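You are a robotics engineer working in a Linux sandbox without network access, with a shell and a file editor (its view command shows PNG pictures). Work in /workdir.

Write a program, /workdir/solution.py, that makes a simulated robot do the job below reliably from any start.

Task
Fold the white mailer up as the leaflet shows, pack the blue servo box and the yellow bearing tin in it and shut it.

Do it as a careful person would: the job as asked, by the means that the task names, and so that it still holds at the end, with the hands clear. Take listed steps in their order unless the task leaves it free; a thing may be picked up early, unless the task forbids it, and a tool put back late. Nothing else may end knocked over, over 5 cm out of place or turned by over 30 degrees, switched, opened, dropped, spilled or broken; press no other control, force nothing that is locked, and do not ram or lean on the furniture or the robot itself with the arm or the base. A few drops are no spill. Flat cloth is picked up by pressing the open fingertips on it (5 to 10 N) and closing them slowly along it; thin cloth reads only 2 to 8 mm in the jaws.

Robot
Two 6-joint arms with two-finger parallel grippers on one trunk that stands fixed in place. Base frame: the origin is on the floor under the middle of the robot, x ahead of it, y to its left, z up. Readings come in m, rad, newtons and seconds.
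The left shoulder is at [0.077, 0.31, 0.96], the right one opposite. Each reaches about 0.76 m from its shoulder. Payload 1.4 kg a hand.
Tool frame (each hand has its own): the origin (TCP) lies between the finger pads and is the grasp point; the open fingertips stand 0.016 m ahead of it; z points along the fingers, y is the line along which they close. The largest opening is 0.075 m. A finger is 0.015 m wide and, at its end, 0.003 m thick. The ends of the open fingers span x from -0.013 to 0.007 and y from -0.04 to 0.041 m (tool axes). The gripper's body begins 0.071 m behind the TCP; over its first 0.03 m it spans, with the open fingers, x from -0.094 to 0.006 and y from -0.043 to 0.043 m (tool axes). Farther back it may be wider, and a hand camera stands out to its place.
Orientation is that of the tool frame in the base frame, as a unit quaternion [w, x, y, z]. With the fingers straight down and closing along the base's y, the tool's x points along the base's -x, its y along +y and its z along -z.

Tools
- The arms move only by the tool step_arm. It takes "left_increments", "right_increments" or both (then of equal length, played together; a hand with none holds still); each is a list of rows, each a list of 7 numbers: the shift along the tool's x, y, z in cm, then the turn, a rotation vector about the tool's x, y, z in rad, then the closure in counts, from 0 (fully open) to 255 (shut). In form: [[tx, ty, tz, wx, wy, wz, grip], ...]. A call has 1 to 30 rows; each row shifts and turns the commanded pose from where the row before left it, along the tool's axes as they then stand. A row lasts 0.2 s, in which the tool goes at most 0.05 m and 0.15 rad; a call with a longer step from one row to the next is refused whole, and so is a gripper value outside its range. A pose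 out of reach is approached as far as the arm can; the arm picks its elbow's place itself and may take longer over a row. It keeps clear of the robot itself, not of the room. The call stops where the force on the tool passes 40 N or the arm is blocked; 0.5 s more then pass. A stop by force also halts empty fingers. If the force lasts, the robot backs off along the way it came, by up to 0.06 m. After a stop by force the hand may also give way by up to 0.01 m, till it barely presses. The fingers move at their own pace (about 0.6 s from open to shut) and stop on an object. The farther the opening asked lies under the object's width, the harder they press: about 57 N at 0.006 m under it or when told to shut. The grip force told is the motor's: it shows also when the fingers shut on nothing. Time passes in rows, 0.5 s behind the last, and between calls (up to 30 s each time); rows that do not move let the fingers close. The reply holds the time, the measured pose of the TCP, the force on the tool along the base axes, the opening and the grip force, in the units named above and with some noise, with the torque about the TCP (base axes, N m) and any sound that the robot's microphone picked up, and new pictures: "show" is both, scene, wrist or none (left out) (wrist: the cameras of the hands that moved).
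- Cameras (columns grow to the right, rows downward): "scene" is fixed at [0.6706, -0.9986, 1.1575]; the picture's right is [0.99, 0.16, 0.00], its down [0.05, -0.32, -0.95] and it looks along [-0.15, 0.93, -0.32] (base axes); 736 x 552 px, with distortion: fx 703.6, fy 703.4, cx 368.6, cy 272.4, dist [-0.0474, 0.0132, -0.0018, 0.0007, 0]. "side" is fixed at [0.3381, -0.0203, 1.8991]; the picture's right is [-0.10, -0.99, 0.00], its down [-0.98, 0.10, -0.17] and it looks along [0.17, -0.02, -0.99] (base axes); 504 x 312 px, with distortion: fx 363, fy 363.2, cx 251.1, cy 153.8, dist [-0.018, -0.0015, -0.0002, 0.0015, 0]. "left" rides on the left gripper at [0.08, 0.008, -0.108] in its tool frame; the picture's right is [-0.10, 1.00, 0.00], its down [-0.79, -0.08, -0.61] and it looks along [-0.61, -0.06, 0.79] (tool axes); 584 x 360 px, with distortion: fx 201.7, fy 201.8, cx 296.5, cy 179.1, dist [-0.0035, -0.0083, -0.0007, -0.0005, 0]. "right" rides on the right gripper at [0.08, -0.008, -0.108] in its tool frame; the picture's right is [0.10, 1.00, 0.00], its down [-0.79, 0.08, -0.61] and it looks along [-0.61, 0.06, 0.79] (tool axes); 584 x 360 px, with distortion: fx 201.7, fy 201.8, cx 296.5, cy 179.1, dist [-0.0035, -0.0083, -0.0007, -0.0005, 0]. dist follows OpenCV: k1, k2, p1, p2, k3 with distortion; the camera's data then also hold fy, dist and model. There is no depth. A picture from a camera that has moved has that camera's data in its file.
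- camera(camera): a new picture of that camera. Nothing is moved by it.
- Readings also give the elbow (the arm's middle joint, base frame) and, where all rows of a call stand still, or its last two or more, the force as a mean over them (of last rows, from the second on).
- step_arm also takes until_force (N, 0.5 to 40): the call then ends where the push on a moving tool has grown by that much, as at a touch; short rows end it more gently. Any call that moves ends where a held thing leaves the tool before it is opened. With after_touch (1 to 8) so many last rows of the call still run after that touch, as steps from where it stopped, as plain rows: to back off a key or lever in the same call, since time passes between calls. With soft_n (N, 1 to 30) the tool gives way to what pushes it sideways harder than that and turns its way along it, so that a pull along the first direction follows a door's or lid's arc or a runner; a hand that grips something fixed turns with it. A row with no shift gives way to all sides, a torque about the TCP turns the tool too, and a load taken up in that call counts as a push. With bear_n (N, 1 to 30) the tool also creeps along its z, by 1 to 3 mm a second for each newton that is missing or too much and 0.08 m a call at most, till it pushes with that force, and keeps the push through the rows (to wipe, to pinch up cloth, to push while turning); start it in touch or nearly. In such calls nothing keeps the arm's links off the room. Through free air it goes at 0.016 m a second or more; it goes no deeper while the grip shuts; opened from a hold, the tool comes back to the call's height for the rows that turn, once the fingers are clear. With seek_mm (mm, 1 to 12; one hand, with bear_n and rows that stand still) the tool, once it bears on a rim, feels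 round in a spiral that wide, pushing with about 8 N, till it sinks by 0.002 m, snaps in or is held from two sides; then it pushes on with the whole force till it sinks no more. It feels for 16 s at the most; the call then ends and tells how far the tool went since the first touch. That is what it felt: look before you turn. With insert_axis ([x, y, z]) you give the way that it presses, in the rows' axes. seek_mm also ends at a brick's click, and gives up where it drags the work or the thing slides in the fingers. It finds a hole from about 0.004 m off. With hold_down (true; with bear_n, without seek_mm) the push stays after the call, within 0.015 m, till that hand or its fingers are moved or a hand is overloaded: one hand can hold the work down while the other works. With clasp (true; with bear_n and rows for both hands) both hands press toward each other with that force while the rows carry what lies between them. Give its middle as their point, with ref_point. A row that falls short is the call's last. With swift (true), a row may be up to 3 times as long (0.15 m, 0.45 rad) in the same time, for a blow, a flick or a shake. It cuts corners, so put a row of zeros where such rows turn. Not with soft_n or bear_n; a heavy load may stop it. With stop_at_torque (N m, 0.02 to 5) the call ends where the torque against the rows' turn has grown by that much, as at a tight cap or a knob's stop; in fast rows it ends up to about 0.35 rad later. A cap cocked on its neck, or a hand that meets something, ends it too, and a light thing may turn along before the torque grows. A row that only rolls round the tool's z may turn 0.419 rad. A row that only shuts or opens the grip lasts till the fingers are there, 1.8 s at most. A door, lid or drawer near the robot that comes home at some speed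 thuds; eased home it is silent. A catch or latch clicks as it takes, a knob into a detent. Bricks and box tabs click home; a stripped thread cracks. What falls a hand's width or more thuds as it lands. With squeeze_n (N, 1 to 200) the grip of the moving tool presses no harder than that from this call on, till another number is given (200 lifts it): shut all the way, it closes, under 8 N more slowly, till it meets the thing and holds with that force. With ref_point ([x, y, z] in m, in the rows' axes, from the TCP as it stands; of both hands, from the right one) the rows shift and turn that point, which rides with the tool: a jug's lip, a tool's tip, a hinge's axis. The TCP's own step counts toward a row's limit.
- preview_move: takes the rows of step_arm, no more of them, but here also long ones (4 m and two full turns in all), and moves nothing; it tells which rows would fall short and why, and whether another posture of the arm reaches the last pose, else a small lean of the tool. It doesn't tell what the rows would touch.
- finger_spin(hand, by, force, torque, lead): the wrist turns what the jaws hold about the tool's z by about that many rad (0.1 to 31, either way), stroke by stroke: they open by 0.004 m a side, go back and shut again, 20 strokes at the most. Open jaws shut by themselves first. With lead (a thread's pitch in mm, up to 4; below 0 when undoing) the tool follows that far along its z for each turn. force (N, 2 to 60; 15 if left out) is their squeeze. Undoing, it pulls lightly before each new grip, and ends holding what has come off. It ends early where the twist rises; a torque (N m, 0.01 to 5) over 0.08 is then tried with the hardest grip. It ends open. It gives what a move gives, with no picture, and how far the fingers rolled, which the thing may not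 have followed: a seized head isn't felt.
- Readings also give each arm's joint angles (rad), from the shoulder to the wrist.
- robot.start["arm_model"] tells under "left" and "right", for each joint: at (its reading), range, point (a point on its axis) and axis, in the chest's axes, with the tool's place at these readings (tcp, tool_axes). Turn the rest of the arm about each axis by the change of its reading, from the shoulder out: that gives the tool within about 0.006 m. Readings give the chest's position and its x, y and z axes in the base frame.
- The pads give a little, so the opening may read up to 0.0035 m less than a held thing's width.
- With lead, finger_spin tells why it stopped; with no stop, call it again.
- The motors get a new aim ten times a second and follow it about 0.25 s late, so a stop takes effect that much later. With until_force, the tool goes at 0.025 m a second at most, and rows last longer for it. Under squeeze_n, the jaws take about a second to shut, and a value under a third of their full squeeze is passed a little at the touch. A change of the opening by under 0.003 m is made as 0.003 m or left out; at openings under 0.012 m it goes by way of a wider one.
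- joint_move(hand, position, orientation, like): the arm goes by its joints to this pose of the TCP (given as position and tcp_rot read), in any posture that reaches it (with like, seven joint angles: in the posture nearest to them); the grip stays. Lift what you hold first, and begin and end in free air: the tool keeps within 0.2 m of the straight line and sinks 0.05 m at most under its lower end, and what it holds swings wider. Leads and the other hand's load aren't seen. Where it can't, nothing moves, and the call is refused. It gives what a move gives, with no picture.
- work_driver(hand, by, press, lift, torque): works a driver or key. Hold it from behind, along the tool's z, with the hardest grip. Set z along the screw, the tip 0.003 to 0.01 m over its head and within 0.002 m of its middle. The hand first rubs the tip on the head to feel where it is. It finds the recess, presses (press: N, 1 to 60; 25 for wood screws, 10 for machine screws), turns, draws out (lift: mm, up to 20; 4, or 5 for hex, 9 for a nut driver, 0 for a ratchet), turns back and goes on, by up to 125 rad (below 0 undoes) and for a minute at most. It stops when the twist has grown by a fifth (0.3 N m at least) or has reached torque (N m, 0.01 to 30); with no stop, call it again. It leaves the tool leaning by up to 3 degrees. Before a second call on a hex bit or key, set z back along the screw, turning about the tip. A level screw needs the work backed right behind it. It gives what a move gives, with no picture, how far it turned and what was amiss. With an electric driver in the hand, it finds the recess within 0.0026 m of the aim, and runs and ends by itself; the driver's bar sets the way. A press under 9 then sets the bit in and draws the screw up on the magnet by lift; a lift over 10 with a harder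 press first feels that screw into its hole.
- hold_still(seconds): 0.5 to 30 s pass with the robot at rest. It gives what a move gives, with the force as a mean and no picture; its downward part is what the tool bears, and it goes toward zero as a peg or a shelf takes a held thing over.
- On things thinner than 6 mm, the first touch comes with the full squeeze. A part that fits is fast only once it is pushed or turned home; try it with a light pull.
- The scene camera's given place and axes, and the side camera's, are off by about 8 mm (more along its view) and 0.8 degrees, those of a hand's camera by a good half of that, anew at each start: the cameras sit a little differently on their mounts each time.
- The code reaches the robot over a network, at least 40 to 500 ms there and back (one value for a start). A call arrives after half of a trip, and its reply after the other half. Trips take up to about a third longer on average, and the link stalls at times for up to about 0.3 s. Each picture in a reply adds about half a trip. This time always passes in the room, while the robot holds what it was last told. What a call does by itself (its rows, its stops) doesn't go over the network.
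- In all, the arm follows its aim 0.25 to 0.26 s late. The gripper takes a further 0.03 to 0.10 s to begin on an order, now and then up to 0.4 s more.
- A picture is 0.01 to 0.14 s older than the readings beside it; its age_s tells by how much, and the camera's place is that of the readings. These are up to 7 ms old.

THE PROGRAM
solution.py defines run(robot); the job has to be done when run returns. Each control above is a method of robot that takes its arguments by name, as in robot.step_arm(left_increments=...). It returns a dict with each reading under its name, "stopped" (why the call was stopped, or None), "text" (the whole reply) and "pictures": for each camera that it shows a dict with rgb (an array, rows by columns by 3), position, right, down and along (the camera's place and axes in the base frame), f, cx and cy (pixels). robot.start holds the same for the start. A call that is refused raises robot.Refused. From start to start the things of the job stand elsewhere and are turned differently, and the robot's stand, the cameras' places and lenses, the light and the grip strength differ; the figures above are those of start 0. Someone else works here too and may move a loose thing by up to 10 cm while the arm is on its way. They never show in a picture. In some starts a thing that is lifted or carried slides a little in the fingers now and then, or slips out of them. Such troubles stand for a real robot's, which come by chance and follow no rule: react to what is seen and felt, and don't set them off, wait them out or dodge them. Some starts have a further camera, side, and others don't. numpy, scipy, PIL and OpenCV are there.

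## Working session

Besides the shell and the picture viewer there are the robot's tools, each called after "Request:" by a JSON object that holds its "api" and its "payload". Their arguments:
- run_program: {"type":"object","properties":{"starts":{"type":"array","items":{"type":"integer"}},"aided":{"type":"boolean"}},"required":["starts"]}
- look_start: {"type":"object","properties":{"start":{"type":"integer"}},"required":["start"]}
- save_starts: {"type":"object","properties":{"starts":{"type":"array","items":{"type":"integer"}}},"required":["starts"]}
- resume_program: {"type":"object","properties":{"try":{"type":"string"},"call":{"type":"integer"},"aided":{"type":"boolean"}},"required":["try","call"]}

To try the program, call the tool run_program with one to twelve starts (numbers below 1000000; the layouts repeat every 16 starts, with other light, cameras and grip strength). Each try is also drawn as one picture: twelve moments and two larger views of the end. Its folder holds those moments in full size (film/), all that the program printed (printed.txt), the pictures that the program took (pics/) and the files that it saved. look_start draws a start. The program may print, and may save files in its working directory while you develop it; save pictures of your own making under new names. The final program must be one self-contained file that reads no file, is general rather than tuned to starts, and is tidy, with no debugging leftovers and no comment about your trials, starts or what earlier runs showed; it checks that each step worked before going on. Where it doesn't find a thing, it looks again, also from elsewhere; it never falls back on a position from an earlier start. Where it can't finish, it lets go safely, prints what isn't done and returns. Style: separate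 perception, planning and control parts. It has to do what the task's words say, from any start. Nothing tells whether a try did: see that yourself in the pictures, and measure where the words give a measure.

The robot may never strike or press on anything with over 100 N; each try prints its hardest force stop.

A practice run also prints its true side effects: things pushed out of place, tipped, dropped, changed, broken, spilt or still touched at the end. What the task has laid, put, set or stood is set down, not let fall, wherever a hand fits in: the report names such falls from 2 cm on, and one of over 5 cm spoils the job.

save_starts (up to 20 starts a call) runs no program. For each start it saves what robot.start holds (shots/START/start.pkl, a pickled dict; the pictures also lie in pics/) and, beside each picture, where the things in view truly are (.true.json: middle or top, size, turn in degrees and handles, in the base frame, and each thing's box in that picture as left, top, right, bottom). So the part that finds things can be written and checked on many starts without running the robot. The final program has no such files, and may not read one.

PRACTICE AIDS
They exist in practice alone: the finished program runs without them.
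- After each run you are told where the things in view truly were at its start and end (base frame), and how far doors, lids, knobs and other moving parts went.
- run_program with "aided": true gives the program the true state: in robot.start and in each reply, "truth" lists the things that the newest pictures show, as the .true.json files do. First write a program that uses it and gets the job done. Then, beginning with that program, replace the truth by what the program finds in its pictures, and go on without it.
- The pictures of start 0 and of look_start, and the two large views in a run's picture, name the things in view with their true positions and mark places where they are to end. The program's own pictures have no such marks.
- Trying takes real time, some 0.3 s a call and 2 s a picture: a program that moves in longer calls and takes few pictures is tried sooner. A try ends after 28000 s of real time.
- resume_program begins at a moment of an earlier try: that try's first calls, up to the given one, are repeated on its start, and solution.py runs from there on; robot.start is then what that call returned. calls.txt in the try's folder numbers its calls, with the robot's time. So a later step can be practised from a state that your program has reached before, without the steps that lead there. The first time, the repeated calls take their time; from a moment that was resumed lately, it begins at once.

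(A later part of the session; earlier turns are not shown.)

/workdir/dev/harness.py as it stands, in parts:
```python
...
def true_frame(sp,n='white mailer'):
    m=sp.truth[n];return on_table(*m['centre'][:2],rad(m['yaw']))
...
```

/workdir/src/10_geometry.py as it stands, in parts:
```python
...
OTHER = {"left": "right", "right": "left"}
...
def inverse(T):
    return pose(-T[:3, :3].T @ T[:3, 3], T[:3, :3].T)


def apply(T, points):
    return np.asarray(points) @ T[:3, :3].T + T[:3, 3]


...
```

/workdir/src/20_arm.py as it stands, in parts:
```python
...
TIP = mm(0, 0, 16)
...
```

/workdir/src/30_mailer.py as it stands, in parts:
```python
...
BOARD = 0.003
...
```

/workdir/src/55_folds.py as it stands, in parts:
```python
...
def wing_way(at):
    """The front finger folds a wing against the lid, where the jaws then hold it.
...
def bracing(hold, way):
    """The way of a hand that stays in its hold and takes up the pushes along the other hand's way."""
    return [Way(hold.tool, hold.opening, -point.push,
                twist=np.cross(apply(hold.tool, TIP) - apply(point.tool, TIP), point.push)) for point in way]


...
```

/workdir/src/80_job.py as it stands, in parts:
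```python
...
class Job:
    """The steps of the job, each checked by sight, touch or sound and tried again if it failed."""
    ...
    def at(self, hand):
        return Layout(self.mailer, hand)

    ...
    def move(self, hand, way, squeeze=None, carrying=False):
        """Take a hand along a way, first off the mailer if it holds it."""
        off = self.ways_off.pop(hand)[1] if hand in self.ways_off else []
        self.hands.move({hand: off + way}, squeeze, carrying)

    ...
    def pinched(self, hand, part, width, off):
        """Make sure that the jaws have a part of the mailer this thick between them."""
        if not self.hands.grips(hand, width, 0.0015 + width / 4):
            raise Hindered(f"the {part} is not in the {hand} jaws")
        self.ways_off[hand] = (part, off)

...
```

```bash
cd /workdir; cat src/60_control.py; cat dev/harness.py
```

```text
# ======================================================================================
# Control: the hands
# ======================================================================================

SLIPPED = r"row (\d+).*left the tool"
BARELY_SHORT = r"out of reach.*?row (\d+).*short by 0\.0(0\d*)? m and 0\.0"


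def read_pose(reply, hand):
    w, x, y, z = reply[f"{hand}_tcp_rot"]
    return pose(reply[f"{hand}_position"], Rotation.from_quat([x, y, z, w]).as_matrix())


class Hands:
    """Moves both hands in true poses, making up for the joints' errors and friction."""

    ROWS_PER_CALL = 30

    def __init__(self, robot):
        self.robot, self.reply = robot, robot.start
        self.cameras = list(robot.start["pictures"])
        self.arms, self.command, self.goal, self.aim, self.heading = {}, {}, {}, {}, {}
        for hand in HANDS:
            tool = read_pose(self.reply, hand)
            seat = inverse(tool) @ View(robot.start["pictures"][hand]).pose
            self.arms[hand] = ArmModel(hand, seat)
            self.command[hand] = tool
            self.goal[hand] = Way(tool, self.reply[f"{hand}_gripper_width"])
            self.aim[hand], self.heading[hand] = self.joints(hand), np.zeros(6)
        self.friction = {hand: JOINT_FRICTION.copy() for hand in HANDS}
        self.fixed, self.clicks = {}, 0

    def joints(self, hand):
        return backward(hand, read_pose(self.reply, hand))

    def tool(self, hand):
        """Where the hand truly is."""
        q = self.joints(hand)
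        flex = JOINT_FLEX * joint_load(hand, q, self.goal[hand].push, self.goal[hand].twist)
        return self.arms[hand].tool(q - flex, self.heading[hand])

    def lack(self, hand):
        """The way from the fingertips to their goal."""
        return apply(self.goal[hand].tool, TIP) - apply(self.tool(hand), TIP)

    def width(self, hand):
        return self.reply[f"{hand}_gripper_width"]

    def _take(self, reply):
        self.reply = reply
        self.clicks += sum(heard.count("click") for heard in re.findall(r"heard:.*", reply["text"]))

    def pause(self, seconds=0.5):
        self._take(self.robot.hold_still(seconds=seconds))

    def grips(self, hand, width, slack):
        """Whether the jaws, given time to shut, press on something about this wide."""
        if self.reply[f"{hand}_gripper_force"] < 8 or self.width(hand) > width + slack:
            self.pause(1.0)
        return abs(self.width(hand) - width) < slack and self.reply[f"{hand}_gripper_force"] > 3

    def recalibrated(self):
        """Restate the hands' goals after their models have changed."""
        for hand in HANDS:
            self.goal[hand].tool = self.arms[hand].tool(self.aim[hand], self.heading[hand])

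    def look(self, camera):
        view = View(self.robot.camera(camera=camera)["pictures"][camera])
        if camera in HANDS:
            view.pose = self.tool(camera) @ self.arms[camera].camera_in_tool()
        elif camera in self.fixed:
            view.pose = self.fixed[camera]
        view.shown = clear_of(view, [arm_parts(hand, self.tool(hand), self.width(hand)) for hand in HANDS])
        return view

    def _rows(self, hand, way):
        """The increments that take the command to one point of a way."""
        arm = self.arms[hand]
        q = arm.joints(way.tool, self.heading[hand])
        self.heading[hand] = np.clip(self.heading[hand] + (q - self.aim[hand]) / 0.002, -1, 1)
        self.aim[hand], self.goal[hand] = q, way
        lead = self.friction[hand] * self.heading[hand]
        lead += joint_load(hand, q, way.push, way.twist) * (1 / JOINT_STIFFNESS + JOINT_FLEX)
        return self._row_to(hand, q + lead)

    def _row_to(self, hand, q):
        target = forward(hand, np.clip(q, JOINT_LOW + 0.003, JOINT_HIGH - 0.003))
        step = inverse(self.command[hand]) @ target
        shift, turn = step[:3, 3], rot_log(step[:3, :3])
        part = min(1, 0.048 / (np.linalg.norm(shift) + 1e-9), 0.145 / (np.linalg.norm(turn) + 1e-9))
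        self.command[hand] = self.command[hand] @ nudge(part * np.concatenate([shift, turn]))
        closure = int(round(255 * np.clip(1 - self.goal[hand].opening / OPENING, 0, 1)))
        return [*map(float, 100 * part * shift), *map(float, part * turn), closure]

    def _send(self, rows, **options):
        """Play rows; if they were cut short, the reply that tells why."""
        self._take(self.robot.step_arm(**{f"{h}_increments": r for h, r in rows.items()}, **options))
        reply = self.reply
        if not reply["stopped"] and "out of reach" not in reply["text"]:
            return None
        for hand in HANDS if reply["stopped"] else rows:
            self._restate(hand)
        return reply

    def _restate(self, hand):
        """After a stop the robot's command is not quite known: give it anew, as the pose that the hand is in."""
        self.command[hand] = read_pose(self.reply, hand)
        with suppress(self.robot.Refused):
            self._take(self.robot.joint_move(hand=hand, position=self.reply[f"{hand}_position"],
                                             orientation=self.reply[f"{hand}_tcp_rot"],
                                             like=self.reply[f"{hand}_joint angles"]))
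        self._yield(hand)

    def _yield(self, hand):
        """Let the hand's next way begin where it is."""
        self.aim[hand], self.heading[hand] = self.joints(hand), np.zeros(6)
        self.goal[hand] = Way(self.tool(hand), self.goal[hand].opening)

    def move(self, ways, squeeze=None, carrying=False):
        """Take the hands along their ways together: {hand: a pose, a Way or a list of them}.

        They go on after a pose that was all but reached and, unless they are carrying something,
        when card slips from between the fingers.
        """
        ways = {h: [w if isinstance(w, Way) else Way(w) for w in (v if isinstance(v, list) else [v])]
                for h, v in ways.items()}
        dense = self._fill_in(ways) if ways else {}
        for hand, way in dense.items():
            for point in way:
                wanted, point.tool = point.tool, self.arms[hand].within_reach(point.tool)
                if gap(wanted, point.tool)[1] > rad(14):
                    raise Hindered(f"the {hand} hand cannot reach its way")
        options = {"squeeze_n": squeeze} if squeeze else {}
        while left := len(next(iter(dense.values()), ())):
            checks = [k + 1 for way in dense.values() for k, point in enumerate(way) if point.slack]
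            done, resting = min(left, self.ROWS_PER_CALL, *checks), dict(self.goal)
            rows = {hand: [self._rows(hand, point) for point in way[:done]] for hand, way in dense.items()}
            if stop := self._send(rows, **options):
                harmless = re.search(BARELY_SHORT, stop["text"]) or not carrying and re.search(SLIPPED, stop["text"])
                if not harmless:
                    raise Hindered((stop["stopped"] or "a pose was out of reach").split(" (the readings")[0])
                done = int(harmless[1])
                dense = {hand: dense[hand] + dense[hand][-1:] if hand in dense else [resting[hand]] * (left + 1)
                         for hand in HANDS}
            for hand in rows:
                if np.linalg.norm(self.lack(hand)) > (self.goal[hand].slack or 0.035):
                    self._yield(hand)
                    raise Hindered(f"the {hand} hand was held back")
            dense, options = {hand: way[done:] for hand, way in dense.items()}, {}

    def settle(self, *hands):
        """Make up for what the fingertips still lack of their goals along the table."""
        self.move({hand: Way(pose(self.lack(hand) * [1, 1, 0]) @ self.goal[hand].tool, push=self.goal[hand].push,
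                             step=0.006, rest=1)
                   for hand in hands})

    def _fill_in(self, ways):
        """The ways with one point for each row."""
        dense = {hand: [self.goal[hand]] for hand in ways}
        for k in range(max(map(len, ways.values()))):
            legs = {h: (dense[h][-1], v[k] if k < len(v) else dense[h][-1]) for h, v in ways.items()}
            paths = {hand: self._path(hand, *leg) for hand, leg in legs.items()}
            count = max(self._row_count(hand, paths[hand], *leg) for hand, leg in legs.items())
            rest = max(v[k].rest for v in ways.values() if k < len(v))
            for hand, (a, b) in legs.items():
                opening = a.opening if b.opening is None else b.opening
                dense[hand] += [Way(paths[hand](t), opening, a.push + t * (b.push - a.push),
                                    twist=a.twist + t * (b.twist - a.twist))
                                for t in [*(np.arange(1, count + 1) / count)] + [1] * rest]
                dense[hand][-1].slack = b.slack if b is not a else None
        return {hand: way[1:] for hand, way in dense.items()}

    def _path(self, hand, a, b):
        """The poses along a leg: straight where it is slow, else evenly by the joints but no lower."""
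        if b.step < Way.FREE:
            return lambda t: blend(a.tool, b.tool, t)
        first, last = backward(hand, a.tool), backward(hand, b.tool)

        def between(t):
            tool, straight = forward(hand, first + t * (last - first)), blend(a.tool, b.tool, t)
            return pose(UP * max(straight[2, 3] - tool[2, 3], 0)) @ tool

        return lambda t: b.tool if t == 1 else between(t)

    @staticmethod
    def _row_count(hand, path, a, b):
        tools = [path(t) for t in np.linspace(0, 1, 5)]
        shift, turn = 4 * np.max([gap(*pair) for pair in zip(tools, tools[1:])], 0)
        swing = np.abs(backward(hand, b.tool) - backward(hand, a.tool)).max()
        rows = max(shift / b.step, turn / min(0.125, 6 * b.step), swing / 0.125,
                   np.linalg.norm(b.push - a.push) / 6, np.linalg.norm(b.twist - a.twist) / 0.2)
        return max(1, int(np.ceil(rows - 1e-3)))


# development only
import pickle,glob,os,time,traceback,inspect
np.set_printoptions(precision=4,suppress=True,linewidth=170)
_LOG=open('log.txt','w');SHOTS=[];CFG=dict(truth=True,stop=None,verbose=False)
def note(*a): print(*a,file=_LOG,flush=True)
_print=print
def print(*a,**k):
    _print(*a,**k) if k else note(*a)
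SHORT=lambda n:''.join(w[0] for w in n.replace('white mailer ','').split()).upper()
class Spy:
    def __init__(s,robot): s.r=robot;s.start=robot.start;s.n=0;s.Refused=robot.Refused;s.last=robot.start;s.truth={};s.tag='';s._tr(robot.start)
    def _tr(s,r):
        t=r.get('truth')
        if isinstance(t,dict): t=t['things']
        s.fresh={x['name']:x for x in t or []};s.truth.update(s.fresh)
    def __getattr__(s,name):
        f=getattr(s.r,name)
        def g(**k):
            r=f(**k);s.n+=1;s._tr(r)
            if 'time_s' in r: s.last=r
            extra=[l for l in r['text'].split('\n') if l and not any(l.startswith(k) for k in('left_','right_','chest','time_s','left joints allow','right joints allow','taken','stops so far'))]
            if extra or r['stopped']: note('  #%d'%s.n,*[e.split('(the readings')[0] if 'reach' not in e else e for e in extra or [r['stopped']]])
            return r
        return g
def pic(v): return dict(rgb=v.rgb,shown=np.packbits(v.shown),position=v.pose[:3,3],right=v.pose[:3,0],down=v.pose[:3,1],along=v.pose[:3,2],f=v.focal[0],fy=v.focal[1],cx=v.centre[0],cy=v.centre[1],dist=v.distortion)
def keep(job,kind,views,**more):
    h=job.hands;sp=h.robot
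    SHOTS.append(dict(kind=kind,tag=f'{sp.tag} #{sp.n}',pics=[(getattr(v,'name',''),pic(v)) for v in views],truth=dict(sp.truth),tools={k:h.tool(k) for k in HANDS},widths={k:h.width(k) for k in HANDS},W=getattr(h,'W',None),
        prior=job.mailer and (job.mailer.place,dict(job.mailer.angles)),held={k:v[0] for k,v in job.ways_off.items()},**more))
_look=Hands.look
def _look2(self,camera):
    v=_look(self,camera);v.name=camera;return v
Hands.look=_look2
def true_frame(sp,n='white mailer'):
    m=sp.truth[n];return on_table(*m['centre'][:2],rad(m['yaw']))
def true_angles(sp): return {k:sp.truth['white mailer '+k]['now'] for k in CREASES if 'white mailer '+k in sp.truth}
def angles(sp,since={}):
    m=sp.truth.get('white mailer')
    if not m: return ''
    return ' '.join(f'{SHORT(n)}={v:.0f}' for n,v in true_angles(sp).items() if abs(v-since.get(n,0))>2.5 and not(since is _SEEN and _SEEN.update({n:v})))+f' @{m["centre"][0]*1000:.0f},{m["centre"][1]*1000:.0f},{m["yaw"]:.0f}'+(f' tilt {m["tilt"]}' if m.get('tilt') else '')
def where(hands,h,B,tip=TIP): return np.round(apply(inverse(B)@hands.tool(h),tip)*1000).astype(int)
_move=Hands.move;_SEEN={}
def _move2(self,ways,*a,**k):
    fr=[f.function for f in inspect.stack(0)[1:7] if f.function not in('move','<lambda>','achieve','attempt','bend','<dictcomp>','_move2')];sp=self.robot
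    if fr[0] not in('look','release','hold','press'): sp.tag=fr[0] if fr[0]!='act' else fr[1]
    if fr[0] in CFG.get('fine',()) and len(ways)==1 and isinstance(next(iter(ways.values())),list) and len(next(iter(ways.values())))>1:
        (h,w),=ways.items()
        for p in w:
            CFG['goal']=np.round(apply(inverse(self.W@true_frame(sp))@getattr(p,'tool',p),TIP)*1000).astype(int);_move2(self,{h:[p]},*a,**k)
            if CFG.get('pics'): keep(CFG['job'],'fine',[self.look(c) for c in CFG['pics']]);note('      >',len(SHOTS)-1,angles(sp,_SEEN).split('@')[0]) if 0 else 0
        return
    try: _move(self,ways,*a,**k)
    finally:
        if ways and CFG['verbose'] and hasattr(self,'W') and fr[0]!='look':
            note(f' {sp.n}',fr[0],*[f"{h[0]}{where(self,h,self.W@true_frame(sp))} w{self.width(h)*1000:.0f}/{self.reply[h+'_gripper_force']:.0f} F{np.linalg.norm(self.reply[h+'_contact_force']):.0f}" for h in (HANDS if CFG.get('both') else ways)],*([f"g{CFG.pop('goal')}"] if 'goal' in CFG else []),angles(sp,_SEEN))
Hands.move=_move2
class StubTable:
    def __init__(s,edge,far): s.edge,s.far=edge,far
    def room(s,p): p=np.asarray(p);return np.minimum(np.minimum(p[...,0]-s.edge,s.far-p[...,0]),np.minimum(.5-p[...,1],p[...,1]+.55))
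LAY=[(.485,-.023,.35,.78),(.379,-.068,.24,.72),(.41,.05,.24,.72),(.394,-.128,.25,.72),(.366,-.091,.25,.72),(.458,-.053,.245,.72),(.469,-.124,.255,.72),(.298,.017,.13,.61),(.4,-.18,.21,.68),(.394,-.123,.22,.70),(.431,-.095,.28,.74),(.434,-.181,.245,.72),(.427,.054,.26,.72),(.317,-.038,.19,.66),(.395,-.116,.25,.72),(.341,-.129,.19,.66)]
DevJob=Job
def tmailer(job):
    sp=job.hands.robot;t=sp.truth['white mailer'].get('tilt',0);t=t if t>2 else 0
    return Mailer(job.hands.W@true_frame(sp)@pose(mm(0,-56.5*(1-np.cos(rad(t))),0)),{**true_angles(sp),'tilt':t})
_track=track;_q=Fit.quality
def _q2(s): CFG['fit']=s;return _q(s)
Fit.quality=_q2
def track(views,before,aim,fixed=()):
    job=CFG['job'];sp=job.hands.robot;keep(job,'look',views,aim=dict(aim),fixed=list(fixed));t0=time.time()
    m=_track(views,before,aim,fixed);f=CFG['fit'];e=f.mailer();SHOTS[-1]['found']=(e.place,e.angles,f.quality())
    txt=f'LOOK {sp.n} [{len(SHOTS)-1}] q{f.quality():.2f} '+' '.join(f'{SHORT(n)}={v:.0f}' for n,v in e.angles.items() if abs(v-before.angles[n])>5)+f' @{e.place[0,3]*1000:.0f},{e.place[1,3]*1000:.0f},{deg(yaw_of(e.place)):.0f}'
    if sp.truth:
        t=tmailer(job);o=inverse(t.place)@e.place
        bad=' '.join(f'{SHORT(n)}:{t.angles[n]:.0f}>{v:.0f}' for n,v in e.angles.items() if abs(v-t.angles[n])>11)
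        if abs(o[:2,3]).max()>.004 or abs(yaw_of(o))>rad(1.7): bad+=f' place{o[0,3]*1000:.0f},{o[1,3]*1000:.0f},{deg(yaw_of(o)):.1f}'
        txt+=' ERR '+bad if bad else ''
    note(txt+(f' {time.time()-t0:.0f}s' if time.time()-t0>40 else ''));return m
_ft=find_thing
def find_thing(views,thing,mailer):
    job=CFG['job'];sp=job.hands.robot;keep(job,'thing',views,thing=thing.name);p=_ft(views,thing,mailer);txt=f'find {thing.name[0]} [{len(SHOTS)-1}] '
    if p is None: txt+='NONE'
    else:
        txt+=f'{p[0,3]*1000:.0f},{p[1,3]*1000:.0f}'
        if thing.name in sp.truth: o=inverse(job.hands.W@true_frame(sp,thing.name))@p;txt+=f' off {np.linalg.norm(o[:2,3])*1000:.0f}'
    note(txt);return p
_survey=survey
def survey(hands):
    r=_survey(hands);sp=hands.robot
    if sp.truth: hands.W=r[0]@inverse(true_frame(sp));note('world shift',np.round((r[0]-true_frame(sp))[:2,3]*1000,1),round(deg(yaw_of(hands.W)),1))
    keep(CFG['job'],'survey',r[1],place=r[0]);return r
class _P(pickle.Pickler):
    def persistent_id(s,o):
        if isinstance(o,Spy): return 'spy'
        if isinstance(o,type) and globals().get(o.__name__) is o and o.__module__==Job.__module__: return o.__name__
def dump(job):
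    def enc(o):
        if isinstance(o,Spy): return None
        if isinstance(o,Thing): return ('thing',o.name)
        if type(o).__module__==Job.__module__: return ('obj',type(o).__name__,enc({k:v for k,v in o.__dict__.items() if k not in('reply','views')}))
        if isinstance(o,dict): return {enc(k):enc(v) for k,v in o.items()}
        if isinstance(o,(list,tuple)): return type(o)(enc(v) for v in o)
        return o
    return enc(job)
def load(o):
    if isinstance(o,tuple) and len(o)==2 and isinstance(o[0],str) and o[0]=='thing': return [t for t in THINGS if t.name==o[1]][0]
    if isinstance(o,tuple) and len(o)==3 and isinstance(o[0],str) and o[0]=='obj':
        c=globals()[o[1]];x=c.__new__(c);x.__dict__.update(slack=None,twist=np.zeros(3)) if c is Way else 0;x.__dict__.update(load(o[2]));return x
    if isinstance(o,dict): return {load(k):load(v) for k,v in o.items()}
    if isinstance(o,(list,tuple)): return type(o)(load(v) for v in o)
    return o
def checkpoint(job,name):
    sp=job.hands.robot;r=job.hands.reply=sp.hold_still(seconds=0.5)
    pickle.dump(dict(job=dump(job),n=sp.n,truth=sp.truth,name=name,key=(r['time_s'],r['left_position'],r['right_position'])),open(f'ck_{name}.pkl','wb'));note(f'== {name} call {sp.n} t={r["time_s"]:.0f}')
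def restore(sp):
    r=sp.start
    if r['time_s']==0: return DevJob(sp),None
    best=None
    for f in glob.glob('/workdir/runs/*/ck_*.pkl'):
        c=pickle.load(open(f,'rb'))
        if 'job' not in c: continue
        k=c['key'];e=abs(k[0]-r['time_s'])*0.001+np.abs(np.r_[k[1],k[2]]-np.r_[r['left_position'],r['right_position']]).sum()-1e-14*os.path.getmtime(f)
        if best is None or e<best[0]: best=(e,c,f)
    e,c,f=best;note('resumed',f,round(e,4));job=load(c['job']);job.mailer=Mailer(job.mailer.place,job.mailer.angles);job.views=None;job.__dict__.setdefault('locked',{h for h in HANDS if job.stands(h)});job.hands.robot=sp;job.hands.reply=r;sp.n=c['n'];sp.truth={**c['truth'],**sp.truth};_SEEN.update(true_angles(sp))
    return job,c['name']
def main(sp):
    job,name=restore(sp);CFG['job']=job;names='survey prepare score tip walls ears sides left right pack shut'.split();steps=list(zip(names,[f for _,f in job.steps()]))
    for n,f in steps[names.index(name)+1 if name else 0:]:
        f();checkpoint(job,n)
        if n==CFG['stop']: break
def run(robot):
    sp=Spy(robot);t=time.time()
    try: main(sp)
    except Exception as e: note(traceback.format_exc()[-(90 if isinstance(e,Unfinished) else 500):])
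    finally:
        note('END',angles(sp),'calls',sp.n,'real',round(time.time()-t),'from',time.strftime('%H:%M:%S',time.gmtime(t)));pickle.dump(LAGS,open('lags.pkl','wb'));pickle.dump(SHOTS,open('shots.pkl','wb'))
LAGS=[];_send=Hands._send
def _send2(self,rows,**o):
    ok=_send(self,rows,**o)
    for h in rows: LAGS.append(dict(hand=h,ok=not ok,tag=self.robot.tag,n=self.robot.n,cmd=backward(h,self.command[h]),aim=self.aim[h].copy(),heading=self.heading[h].copy(),q=self.joints(h),push=self.goal[h].push,twist=self.goal[h].twist,lack=self.lack(h),friction=self.friction[h].copy(),opening=self.goal[h].opening,width=self.width(h),last=np.array(rows[h][-3:]),wrench=np.r_[self.reply[h+'_contact_force'],self.reply[h+'_torque']]))
    return ok
Hands._send=_send2
```

```bash
cd /workdir; dev/seg 134_start50 pack END 230 | head -90; ls runs/134_start50 runs/134_start50/film
```

```text
## 134_start50
 342 grip_lid l[-63 57 123] w2/54 F3 LLW=3 @414,5,-89
 345 crease_tuck r[184 32 202] w30/0 F2 TF=36 @418,7,-88
LOOK 349 [39] q0.19 TF=42 @406,-2,-88
 350 grip_wing r[129 90 119] w16/0 F6 @417,6,-88
 352 grip_wing r[54 67 119] w0/24 F1 l[-63 57 123] w2/54 F2 RLW=35 @412,8,-89
While folding the lid's wings: the wing is not in the right jaws.
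 353 back_off r[118 71 187] w0/25 F2
 354 back_off l[-185 61 121] w44/0 F4 LLW=10
LOOK 359 [40] q0.19 RLW=37 @402,2,-90 50s
 360 grip_lid l[-62 55 124] w2/54 F1 LLW=3 @411,7,-89
 361 grip_wing r[128 91 119] w16/0 F5 @411,8,-89
 363 grip_wing r[55 47 118] w8/15 F2 l[-60 54 125] w2/54 F1 RLW=172 @419,11,-88
 364 grip_wing l[-122 80 122] w17/0 F4 LLW=11 @419,12,-90
 366 grip_wing l[-73 56 120] w4/21 F6 r[51 49 118] w6/46 F7 @429,1,-92
While folding the lid's wings: the wing is not in the left jaws.
 367 back_off l[-125 53 186] w24/0 F3 L=-2 LLW=28 @426,11,-92
 368 back_off r[193 44 121] w75/0 F6 RLW=104 @427,12,-92
LOOK 373 [41] q0.21 LLW=31 RLW=104 @414,6,-93
 374 grip_lid l[-63 56 121] w2/55 F2 LLW=3 @425,11,-92
 375 grip_wing r[126 91 119] w16/0 F3 @425,10,-92
 377 grip_wing r[48 49 119] w8/19 F3 l[-63 56 122] w2/54 F4 RLW=172 @428,10,-91
 378 grip_wing l[-125 81 120] w17/0 F4 LLW=16 @429,12,-93
 380 grip_wing l[-66 56 120] w3/13 F3 r[46 47 119] w8/16 F4 LLW=4 @436,2,-91
While folding the lid's wings: the wing is not in the left jaws.
 381 back_off l[-123 53 188] w23/0 F3 LLW=16 @436,6,-93
 382 back_off r[187 33 121] w75/0 F5 RLW=104 @438,7,-92
LOOK 387 [42] q0.20 LLW=17 @425,1,-93
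 388 grip_lid l[-62 56 121] w2/53 F2 LLW=3 @436,6,-92
 389 grip_wing r[129 89 117] w16/0 F4
 391 grip_wing r[49 49 120] w8/19 F5 l[-62 56 121] w2/54 F1 RLW=172 @439,7,-92
 392 grip_wing l[-125 79 119] w17/0 F5 LLW=16 @441,9,-94
 394 grip_wing l[-75 57 120] w3/12 F5 r[46 48 119] w8/15 F5 LLW=6 @449,-4,-93
While folding the lid's wings: the wing is not in the left jaws.
 395 back_off l[-130 52 187] w23/0 F2 LLW=16 @447,4,-95
 396 back_off r[188 40 121] w75/0 F5 RLW=104 @450,5,-94
LOOK 401 [43] q0.23 @438,-2,-95
 402 grip_lid l[-61 54 121] w2/54 F2 L=2 LLW=2 @448,5,-94
 403 slide l[-61 55 121] w2/55 F3 BW=90 @415,6,-89
 404 settle l[-61 54 122] w2/54 F3 @413,6,-89
 405 release l[-188 29 141] w0/42 F1 LLW=16
LOOK 410 [44] q0.23 @402,0,-89
 411 grip_lid l[-61 53 122] w2/54 F3 LLW=2 @410,6,-88
 412 grip_wing r[128 95 118] w16/0 F4 @410,6,-89
 414 grip_wing r[51 46 119] w9/16 F6 l[-61 53 122] w2/54 F4 RLW=172 @417,6,-87
 415 grip_wing l[-124 86 121] w18/0 F3 L=-2 LLW=16 @415,8,-89
 417 grip_wing l[-57 56 121] w2/54 F4 r[48 48 120] w8/13 F3 LLW=4 @423,0,-88
While folding the lid's wings: the wing is not in the left jaws.
 418 back_off l[-119 51 188] w22/0 F2 LLW=16 @424,2,-90
 419 back_off r[185 38 121] w75/0 F6 RLW=104 @425,3,-89
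LOOK 424 [45] q0.24 @414,-3,-90
 425 grip_lid l[-61 53 121] w2/54 F1 L=2 LLW=2 @420,3,-89
 426 grip_wing r[129 94 118] w16/0 F2
 428 grip_wing r[53 47 119] w8/14 F6 l[-60 54 122] w2/54 F2 RLW=172 @428,4,-87
 429 grip_wing l[-121 83 122] w18/0 F1 L=-2 LLW=16 @428,6,-89
 431 grip_wing l[-63 55 122] w3/12 F3 r[49 47 119] w8/13 F4 LLW=4 @440,-5,-88
While folding the lid's wings: the wing is not in the left jaws.
 432 back_off l[-120 47 189] w23/0 F2 LLW=16 @440,1,-91
 433 back_off r[190 49 122] w75/0 F5 RLW=104 @434,4,-92
LOOK 438 [46] q0.21 @422,-2,-94
 439 grip_lid l[-61 52 120] w2/54 F1 L=2 LLW=2 @427,5,-93
 440 grip_wing r[129 98 121] w16/0 F4 @426,5,-93
 442 grip_wing r[53 46 120] w9/12 F5 l[-60 53 121] w2/54 F1 RLW=172 @435,6,-91
 443 grip_wing l[-121 83 119] w17/0 F5 L=-2 LLW=16 @435,9,-94
 445 grip_wing l[-79 57 121] w3/22 F7 r[48 49 120] w7/37 F7 LLW=7 @447,-6,-95
While folding the lid's wings: the wing is not in the left jaws.
 446 back_off l[-130 55 188] w23/0 F2 LLW=16 @444,2,-95
 447 back_off r[191 40 120] w75/0 F1 RLW=104 @446,4,-94
LOOK 452 [47] q0.24 @434,-3,-94
182, in achieve
runs/134_start50:
calls.txt
ck_ears.pkl
ck_left.pkl
ck_pack.pkl
ck_prepare.pkl
ck_right.pkl
ck_score.pkl
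ck_sides.pkl
ck_survey.pkl
ck_tip.pkl
ck_walls.pkl
film
film.png
lags.pkl
log.txt
pics
printed.txt
shots.pkl
solution.py

runs/134_start50/film:
00_0s.png
01_82s.png
02_185s.png
03_348s.png
04_555s.png
05_657s.png
06_883s.png
07_1045s.png
08_1157s.png
09_1282s.png
10_1471s.png
11_1586s.png
```

```bash
cd /workdir; for r in runs/13[234]_*; do echo $r; grep -E "grip_wing|grip_both" $r/log.txt | cut -c1-150; done 2>/dev/null | head -100
```

```text
runs/132_start35
runs/132_start36
 320 grip_wing r[126  86 118] w16/0 F4  @408,-7,-92
 322 grip_wing r[ 46  55 119] w8/51 F1 l[-64  57 120] w2/56 F2 RLW=172 @406,-6,-93
 323 grip_wing l[-126   89  119] w16/0 F4 LLW=9 @406,-7,-93
 325 grip_wing l[-52  56 120] w8/8 F4 r[ 44  54 118] w9/10 F3 LLW=172 @410,-11,-93
runs/132_start37
runs/132_start38
 335 grip_wing r[123  85 118] w16/0 F4  @407,11,-89
 337 grip_wing r[ 45  53 118] w8/31 F2 l[-64  59 120] w2/55 F1 RLW=172 @406,11,-89
 338 grip_wing l[-129   83  118] w17/0 F1 LLW=10 @407,12,-91
 340 grip_wing l[-63  57 117] w6/39 F4 r[ 43  53 117] w8/31 F4 LLW=172 @411,5,-90
runs/132_start39
 346 grip_wing r[129  85 117] w16/0 F3  @414,-2,-94
 348 grip_wing r[ 55  54 117] w7/20 F1 l[-61  57 118] w2/60 F1 RLW=172 @414,2,-94
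 349 grip_wing l[-118   83  116] w17/0 F3 LLW=7 @416,3,-95
 351 grip_wing l[-42  54 118] w9/23 F2 r[ 54  54 117] w7/11 F1 LLW=172 @416,0,-94
runs/132_start40
 310 grip_wing r[123  85 119] w16/0 F2  @404,-8,-91
 312 grip_wing r[ 46  55 117] w8/31 F3 l[-64  56 117] w2/60 F3 RLW=172 @403,-6,-91
 313 grip_wing l[-128   81  116] w18/0 F0 LLW=9 @405,-5,-93
 315 grip_wing l[-50  52 116] w8/14 F2 r[ 44  54 117] w8/30 F2 LLW=172 @406,-8,-92
runs/133_start41
 324 grip_wing r[123  86 116] w16/0 F5  @391,-4,-90
 326 grip_wing r[ 48  54 117] w8/37 F2 l[-65  56 119] w2/60 F2 RLW=172 @391,-1,-90
 327 grip_wing l[-125   82  118] w18/0 F4 LLW=10 @392,0,-91
 329 grip_wing l[-46  53 117] w9/13 F1 r[ 48  54 116] w7/35 F2 LLW=172 @391,0,-91
runs/133_start42
 353 grip_wing r[123  86 119] w16/0 F4  @399,11,-90
 355 grip_wing r[ 45  53 118] w8/26 F3 l[-65  58 121] w2/54 F1 RLW=172 @396,12,-90
 356 grip_wing l[-127   80  119] w15/0 F8 LLW=10 @397,13,-91
 358 grip_wing l[-52  54 119] w8/9 F2 r[ 44  52 118] w8/26 F2 LLW=172 @398,10,-91
runs/133_start43
 340 grip_wing r[124  87 120] w16/0 F4  @417,-8,-90
 342 grip_wing r[ 45  53 119] w8/20 F2 l[-62  56 121] w2/51 F2 RLW=172 @418,-8,-90
 343 grip_wing l[-127   83  118] w17/0 F4 LLW=10 @419,-7,-91
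 345 grip_wing l[-50  55 119] w8/30 F2 r[ 45  53 119] w8/19 F1 BW=90 LLW=172 @419,-10,-90
runs/133_start44
 302 grip_wing r[126  85 115] w16/0 F5  @389,-4,-90
 304 grip_wing r[ 46  54 117] w8/19 F2 l[-64  55 119] w2/50 F2 RLW=172 @388,-4,-91
 305 grip_wing l[-128   81  118] w17/0 F4 LLW=10 @389,-3,-92
 307 grip_wing l[-52  53 118] w7/29 F1 r[ 45  54 117] w8/18 F2 LLW=172 @390,-7,-91
runs/133_start51
 328 grip_wing r[126  85 117] w16/0 F4  @379,-6,-92
 330 grip_wing r[ 49  56 116] w8/10 F3 l[-65  60 119] w2/50 F1 RLW=172 @376,-4,-92
 331 grip_wing l[-121   87  118] w17/0 F2 LLW=7 @377,-3,-93
 333 grip_wing l[-43  55 118] w9/26 F1 r[ 49  55 116] w8/10 F2 BW=90 LLW=172 @381,-6,-92
runs/133_start53
 312 grip_wing r[125  85 119] w16/0 F6  @412,-6,-93
 314 grip_wing r[ 48  54 117] w8/21 F2 l[-63  57 120] w2/50 F1 RLW=172 @411,-4,-93
 315 grip_wing l[-125   79  117] w17/0 F4 LLW=10 @413,-3,-95
 317 grip_wing l[-44  54 118] w9/26 F3 r[ 49  53 117] w8/19 F1 LLW=172 @412,-3,-93
runs/134_start45
 338 grip_wing r[128  89 119] w16/0 F3  @420,-5,-95
 340 grip_wing r[ 50  56 120] w8/24 F3 l[-62  58 118] w2/55 F1 RLW=172 @419,-3,-95
 341 grip_wing l[-127   81  118] w17/0 F8 LLW=9 @421,-2,-97
 343 grip_wing l[-44  55 120] w9/12 F1 r[ 51  54 120] w7/22 F2 LLW=172 @422,-2,-96
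runs/134_start46
 313 grip_wing r[122  87 118] w16/0 F4  @397,19,-85
 315 grip_wing r[ 44  54 120] w8/28 F4 l[-63  57 120] w2/58 F1 RLW=172 @397,20,-85
 316 grip_wing l[-127   85  117] w17/0 F3 LLW=9 @397,20,-86
 318 grip_wing l[-52  53 116] w7/38 F2 r[ 41  54 119] w8/27 F1 LLW=172 @401,16,-86
runs/134_start47
 333 grip_wing r[126  84 117] w16/0 F4  @410,-11,-91
 335 grip_wing r[ 55  54 116] w6/60 F6 l[-61  55 118] w2/60 F2 RLW=172 @412,-5,-91
 336 grip_wing l[-119   78  116] w17/0 F4 LLW=13 @414,-3,-93
 338 grip_wing l[-42  51 115] w9/33 F2 r[ 54  53 116] w7/12 F1 LLW=172 @414,-5,-91
runs/134_start48
 338 grip_wing r[126  83 115] w16/0 F3  @420,2,-89
 340 grip_wing r[ 49  53 115] w7/30 F2 l[-62  58 120] w2/57 F1 BW=90 RLW=172 @418,3,-89
 341 grip_wing l[-123   86  118] w17/0 F4 LLW=9 @419,5,-91
 343 grip_wing l[-43  56 119] w9/16 F2 r[ 49  53 115] w7/29 F1 LLW=172 @421,4,-90
runs/134_start49
 342 grip_wing r[125  87 117] w16/0 F7  @404,6,-89
 344 grip_wing r[ 48  55 115] w8/26 F3 l[-63  57 121] w2/58 F1 RLW=172 @402,7,-89
 345 grip_wing l[-128   82  116] w18/0 F3 LLW=9 @403,8,-91
 347 grip_wing l[-48  55 118] w8/10 F2 r[ 48  55 115] w8/26 F1 LLW=172 @404,7,-90
runs/134_start50
 350 grip_wing r[129  90 119] w16/0 F6  @417,6,-88
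 352 grip_wing r[ 54  67 119] w0/24 F1 l[-63  57 123] w2/54 F2 RLW=35 @412,8,-89
 361 grip_wing r[128  91 119] w16/0 F5  @411,8,-89
 363 grip_wing r[ 55  47 118] w8/15 F2 l[-60  54 125] w2/54 F1 RLW=172 @419,11,-88
 364 grip_wing l[-122   80  122] w17/0 F4 LLW=11 @419,12,-90
 366 grip_wing l[-73  56 120] w4/21 F6 r[ 51  49 118] w6/46 F7  @429,1,-92
 375 grip_wing r[126  91 119] w16/0 F3  @425,10,-92
 377 grip_wing r[ 48  49 119] w8/19 F3 l[-63  56 122] w2/54 F4 RLW=172 @428,10,-91
 378 grip_wing l[-125   81  120] w17/0 F4 LLW=16 @429,12,-93
 380 grip_wing l[-66  56 120] w3/13 F3 r[ 46  47 119] w8/16 F4 LLW=4 @436,2,-91
 389 grip_wing r[129  89 117] w16/0 F4  @436,6,-92
 391 grip_wing r[ 49  49 120] w8/19 F5 l[-62  56 121] w2/54 F1 RLW=172 @439,7,-92
 392 grip_wing l[-125   79  119] w17/0 F5 LLW=16 @441,9,-94
 394 grip_wing l[-75  57 120] w3/12 F5 r[ 46  48 119] w8/15 F5 LLW=6 @449,-4,-93
 412 grip_wing r[128  95 118] w16/0 F4  @410,6,-89
 414 grip_wing r[ 51  46 119] w9/16 F6 l[-61  53 122] w2/54 F4 RLW=172 @417,6,-87
 415 grip_wing l[-124   86  121] w18/0 F3 L=-2 LLW=16 @415,8,-89
 417 grip_wing l[-57  56 121] w2/54 F4 r[ 48  48 120] w8/13 F3 LLW=4 @423,0,-88
 426 grip_wing r[129  94 118] w16/0 F2  @420,3,-89
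 428 grip_wing r[ 53  47 119] w8/14 F6 l[-60  54 122] w2/54 F2 RLW=172 @428,4,-87
 429 grip_wing l[-121   83  122] w18/0 F1 L=-2 LLW=16 @428,6,-89
 431 grip_wing l[-63  55 122] w3/12 F3 r[ 49  47 119] w8/13 F4 LLW=4 @440,-5,-88
```

```bash
cd /workdir; sed -n 1,75p src/30_mailer.py; cat > dev/x.py <<'EOF'
CFG.update(verbose=True,both=True)
def grip_wing(self, hand):
    to, fold, off = wing_way(self.at(hand))
    self.move(hand, to, 12)
    br=bracing(self.hands.goal[OTHER[hand]], fold)
    for a,b in zip(fold,br):
        CFG['goal']=np.round(apply(inverse(self.hands.W@true_frame(self.hands.robot))@a.tool,TIP)*1000).astype(int)
        self.hands.move({hand: [a], OTHER[hand]: [b]})
    self.pinched(hand, "wing", 2 * BOARD + 0.002, off)
Job.grip_wing=grip_wing
Job.TRIES=2
EOF
dev/mk dev/x.py; grep -n "== pack" runs/134_start50/log.txt
```

```text
# ======================================================================================
# The mailer: its die line in mm, from the middle of the floor, x right, y toward the lid
# ======================================================================================

BOARD = 0.003


def mirrored(outline):
    return [(-x, y) for x, y in outline[::-1]]


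def both_halves(half):
    return list(half) + mirrored(half)


def flipped(outline):
    return [(x, -y) for x, y in outline[::-1]]


EAR = [(95, 60.3), (144.7, 60.3), (147.9, 63.5), (147.9, 98.7), (124, 112.3), (95, 114.6)]
WING = [(87.3, 118.7), (101, 122), (112.2, 130.3), (124.7, 143.9), (137.8, 165.2),
        (137.8, 202.2), (87.3, 219.6)]
TUCK = [(83.4, 225.3), (83.4, 258.5), (80.8, 267.5), (73.3, 275.2), (63.5, 277.8)]
NOTCH = [(0, -106), (7.5, -108.5), (11.5, -116.8)]

# name: (parent, a point on the crease, the crease's direction, outline anticlockwise)
PANELS = {
    "floor": (None, None, None, both_halves([(98.3, -56.5), (98.3, 56.5)])),
    "front wall": ("floor", (0, -56.5), (-1, 0),
                   mirrored(NOTCH[1:]) + NOTCH + [(95, -116.8), (95, -56.5), (-95, -56.5),
                                                  (-95, -116.8)]),
    "back wall": ("floor", (0, 56.5), (1, 0), both_halves([(95, 56.5), (95, 115.5)])),
    "lid": ("back wall", (0, 115.5), (1, 0), both_halves([(87.3, 115.5), (87.3, 225.3)])),
    "tuck flap": ("lid", (0, 225.3), (1, 0), both_halves(TUCK)),
}
for _hand, _s in SIDE.items():
    for _name, _parent, _crease, _outline in (
        ("front ear", "front wall", 95, flipped(EAR)),
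        ("back ear", "back wall", 95, EAR),
        ("lid wing", "lid", 87.3, WING),
        ("outer wall", "floor", 98.3, [(98.3, -58.3), (157.3, -58.3), (157.3, 58.3), (98.3, 58.3)]),
        ("wall top", f"{_hand} outer wall", 157.3,
         [(157.3, -54.4), (164.2, -54.4), (164.2, 54.4), (157.3, 54.4)]),
        ("inner wall", f"{_hand} wall top", 164.2,
         [(164.2, -54.4), (222.8, -51.6), (222.8, 51.6), (164.2, 54.4)]),
    ):
        PANELS[f"{_hand} {_name}"] = (_parent, (_s * _crease, 0), (0, -_s),
                                      _outline if _s > 0 else mirrored(_outline))
CREASES = [name for name in PANELS if name != "floor"]
SIDE_CREASES = ("outer wall", "wall top", "inner wall")
LOCKED = {"outer wall": 90, "wall top": 88, "inner wall": 92, "front ear": 90, "back ear": 90,
          "front wall": 89, "back wall": 89}


def panel_poses(angles):
    """For each panel the transform from the flat blank to its place at these angles (degrees)."""
    poses = {"floor": np.eye(4)}
    for name in CREASES:
        parent, point, direction, _ = PANELS[name]
        hinge = np.append(mm(*point), BOARD / 2)
        R = rot_exp(np.append(direction, 0) * rad(angles.get(name, 0.0)))
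        poses[name] = poses[parent] @ pose(hinge - R @ hinge, R)
    return poses


PARENTS = [list(PANELS).index(parent) if parent else -1 for parent, *_ in PANELS.values()]
PANEL_MAP = np.full((1200, 1200), -1, np.int8)
for _k, (*_, _outline) in enumerate(PANELS.values()):
    cv2.fillPoly(PANEL_MAP, [np.round(np.array(_outline) * 2 + 600).astype(np.int32)], _k)


def panel_at(x, y):
    """The number of the panel at these places (m) of the flat blank, or -1."""
    return PANEL_MAP[tuple((np.clip(v, -0.299, 0.299) * 2000 + 600.5).astype(int) for v in (y, x))]

169:== pack call 341 t=1128
```

Request:
{"api": "resume_program", "payload": {"try": "134_start50", "call": 341, "aided": true}}

```text
start 50: the program ran to its end; ended at 1315 s after 46 calls; force stops 0; side effects: none; picture: runs/135_start50/film.png
truly, at the start (base frame, m): white mailer middle [0.41, 0.05, 0.741], turned -77.0 degrees; blue servo box middle [0.467, 0.336, 0.75], turned -33.0 degrees; white mailer inside top [0.414, 0.051, 0.743], turned -77.0 degrees; yellow bearing tin middle [0.488, -0.346, 0.748], turned 44.0 degrees; white mailer right front ear middle [0.354, -0.086, 0.741], turned to -0.0 degrees (shut 90.0, open 0.0); white mailer right inner wall middle [0.453, -0.138, 0.741], turned to 0.0 degrees (shut 90.0, open 0.0); white mailer right wall top middle [0.445, -0.107, 0.741], turned to 0.0 degrees (shut 90.0, open 0.0); white mailer right outer wall middle [0.438, -0.075, 0.741], turned to -0.0 degrees (shut 90.0, open 0.0); white mailer left front ear middle [0.301, 0.148, 0.741], turned to -0.0 degrees (shut 90.0, open 0.0); white mailer left outer wall middle [0.381, 0.175, 0.741], turned to -0.0 degrees (shut 90.0, open 0.0); white mailer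 front wall middle [0.326, 0.031, 0.741], turned to 0.0 degrees (shut 90.0, open 0.0); white mailer left wall top middle [0.374, 0.207, 0.741], turned to 0.0 degrees (shut 90.0, open 0.0); white mailer left inner wall middle [0.367, 0.238, 0.741], turned to 0.0 degrees (shut 90.0, open 0.0); white mailer right back ear middle [0.519, -0.048, 0.741], turned to 0.0 degrees (shut 90.0, open 0.0); white mailer left back ear middle [0.466, 0.186, 0.741], turned to 0.0 degrees (shut 90.0, open 0.0); white mailer back wall middle [0.494, 0.069, 0.741], turned to -0.0 degrees (shut 90.0, open 0.0)
truly, at the end (base frame, m): white mailer left wall top middle [0.416, 0.099, 0.8], turned to 93.0 degrees (shut 90.0, open 0.0); white mailer right wall top middle [0.43, -0.091, 0.8], turned to 92.9 degrees (shut 90.0, open 0.0); white mailer left outer wall middle [0.416, 0.102, 0.771], turned to 89.5 degrees (shut 90.0, open 0.0); white mailer right outer wall middle [0.431, -0.095, 0.771], turned to 89.5 degrees (shut 90.0, open 0.0); white mailer left inner wall middle [0.416, 0.095, 0.771], turned to 86.3 degrees (shut 90.0, open 0.0); white mailer left lid wing middle [0.417, 0.085, 0.777], turned to 103.3 degrees (shut 90.0, open 0.0); white mailer right inner wall middle [0.43, -0.087, 0.771], turned to 86.4 degrees (shut 90.0, open 0.0); white mailer right lid wing middle [0.43, -0.078, 0.777], turned to 103.2 degrees (shut 90.0, open 0.0); white mailer lid middle [0.423, 0.004, 0.798], turned to 91.2 degrees (shut 90.0, open 0.0); white mailer front wall middle [0.366, -0.001, 0.771], turned to 89.2 degrees (shut 90.0, open 0.0); white mailer tuck flap middle [0.369, 0.0, 0.77], turned to 88.4 degrees (shut 90.0, open 0.0); white mailer back wall middle [0.479, 0.008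, 0.771], turned to 91.2 degrees (shut 90.0, open 0.0); mailer leaflet middle [0.798, 0.054, 0.873], turned -92.0 degrees
truly, parts that move: white mailer right front ear turns from 90 (shut) to 0 (open) degrees: -0 at the start, -17.8 to 89.8 on the way, 89.5 at the end; white mailer right inner wall turns from 90 (shut) to 0 (open) degrees: 0 at the start, 0 to 110 on the way, 86.4 at the end; white mailer right wall top turns from 90 (shut) to 0 (open) degrees: 0 at the start, -0.2 to 98.9 on the way, 92.9 at the end; white mailer right outer wall turns from 90 (shut) to 0 (open) degrees: -0 at the start, -0.1 to 90.3 on the way, 89.5 at the end; white mailer left front ear turns from 90 (shut) to 0 (open) degrees: -0 at the start, -17.8 to 94.9 on the way, 89.5 at the end; white mailer left outer wall turns from 90 (shut) to 0 (open) degrees: -0 at the start, -0.1 to 90.9 on the way, 89.5 at the end; white mailer front wall turns from 90 (shut) to 0 (open) degrees: 0 at the start, 0 to 141.3 on the way, 89.2 at the end; white mailer left wall top turns from 90 (shut) to 0 (open) degrees: 0 at the start, -1.5 to 94.2 on the way, 93 at the end
```

```bash
cd /workdir; cat runs/135_start50/log.txt | cut -c1-200
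```

```text
resumed /workdir/runs/134_start50/ck_pack.pkl 0.0006
 342 grip_lid l[-62  58 122] w2/54 F2 r[193 -21 139] w0/37 F2 LLW=3 @413,6,-89
 345 crease_tuck l[-61  58 123] w2/54 F1 r[185  33 202] w30/0 F4 TF=37 @417,8,-88
 346 gather l[-62  58 122] w2/53 F2 r[194 -27 141] w0/41 F2  @417,7,-88
LOOK 349 [0] q0.18 TF=46 @404,-1,-89
 350 grip_wing l[-62  58 123] w2/54 F1 r[129  87 118] w16/0 F4  @416,6,-88
 351 grip_wing l[-63  58 123] w2/54 F3 r[128  62 117] w20/0 F5 g[127  64 121] RLW=6 @417,6,-88
 352 grip_wing l[-64  57 123] w2/54 F1 r[126  59 117] w26/0 F4 g[124  58 121] RLW=14 @418,6,-89
 353 grip_wing l[-64  58 123] w2/54 F1 r[124  58 117] w34/0 F6 g[116  52 121] RLW=23 @416,6,-89
 354 grip_wing l[-61  57 123] w2/54 F2 r[107  52 120] w44/0 F5 g[100  46 121] RLW=59 @415,7,-89
 355 grip_wing l[-62  57 123] w2/54 F4 r[ 90  53 119] w48/0 F6 g[ 79  45 121] RLW=91 @415,7,-89
 356 grip_wing l[-61  57 123] w2/54 F2 r[ 68  45 116] w42/0 F2 g[ 61  48 121] RLW=133 @416,8,-88
 357 grip_wing l[-62  57 123] w2/54 F1 r[ 53  52 118] w30/1 F3 g[ 49  50 121] RLW=161 @416,7,-88
 358 grip_wing l[-62  58 123] w2/54 F2 r[ 52  50 118] w8/19 F2 g[ 48  52 121] RLW=172 @417,7,-88
 359 grip_wing l[-124   78  120] w17/0 F4 r[ 52  51 118] w7/14 F2 LLW=10 @420,10,-91
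 360 grip_wing l[-120   59  122] w20/0 F5 r[ 53  50 118] w7/14 F2 g[-122   56  121] LLW=26 @422,9,-89
 361 grip_wing l[-120   58  122] w26/0 F5 r[ 53  51 118] w8/12 F4 g[-118   52  121] LLW=33 @422,6,-87
 362 grip_wing l[-117   53  122] w33/0 F5 r[ 52  52 118] w8/13 F3 g[-113   49  121] LLW=46 @422,5,-87
 363 grip_wing l[-95  39 122] w44/0 F4 r[ 52  51 118] w8/11 F3 g[-98  42 121] LLW=85 @422,7,-88
 364 grip_wing l[-79  37 121] w48/0 F4 r[ 51  51 118] w7/10 F1 g[-75  38 121] LLW=106 @424,7,-90
 365 grip_wing l[-64  39 121] w42/1 F3 r[ 50  50 118] w7/9 F2 g[-58  37 121] LLW=126 @425,6,-90
 366 grip_wing l[-48  46 122] w28/2 F3 r[ 50  50 118] w8/10 F2 g[-45  40 121] LLW=150 @425,6,-90
 367 grip_wing l[-46  56 121] w8/34 F2 r[ 51  50 118] w8/11 F0 g[-45  42 121] LLW=172 @421,5,-87
 368 release l[-47  54 121] w8/33 F1 r[191 -39 139] w18/0 F5 RLW=103 @423,4,-86
 369 gather l[-46  54 121] w8/34 F2 r[191 -39 139] w0/0 F1  @423,4,-86
LOOK 372 [1] q0.20 LLW=164 RLW=117 @411,-4,-87 ERR RLW:103>117
 374 fold_tuck l[-46  51 121] w7/33 F2 r[ 29  42 152] w40/1 F7 TF=116 @423,4,-86
 375 fold_tuck l[-46  51 121] w7/33 F2 r[ 29  41 151] w40/1 F4  @423,4,-86
 376 release l[-187  -24  141] w24/0 F2 r[ 29  40 151] w40/3 F3 LLW=104 @423,4,-86
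 377 press l[-88 -22  66] w0/0 F20 r[ 29  40 151] w40/2 F2  @423,4,-86
 379 swing_lid l[-88 -23  66] w0/0 F20 r[ 28 -38  84] w59/1 F3 L=75 TF=101 @423,4,-86
 380 release l[-189  -25  141] w0/0 F1 r[ 28 -39  84] w59/1 F3  @423,4,-86
 381 close l[-189  -25  141] w0/0 F1 r[106 -47 135] w58/0 F1 L=91 TF=88 @423,4,-86
 382 gather l[-189  -25  141] w0/0 F1 r[195 -24 141] w0/22 F2  @423,4,-86
LOOK 386 [2] q0.34 L=89 TF=78 LLW=111 @412,-3,-86 ERR RLW:103>117
== shut call 387 t=1315
END FW=89 BW=91 L=91 TF=88 LFE=90 LBE=90 LLW=103 LOW=90 LWT=93 LIW=86 RFE=90 RBE=90 RLW=103 ROW=90 RWT=93 RIW=86 @423,4,-86 calls 387 real 329 from 06:08:58
```

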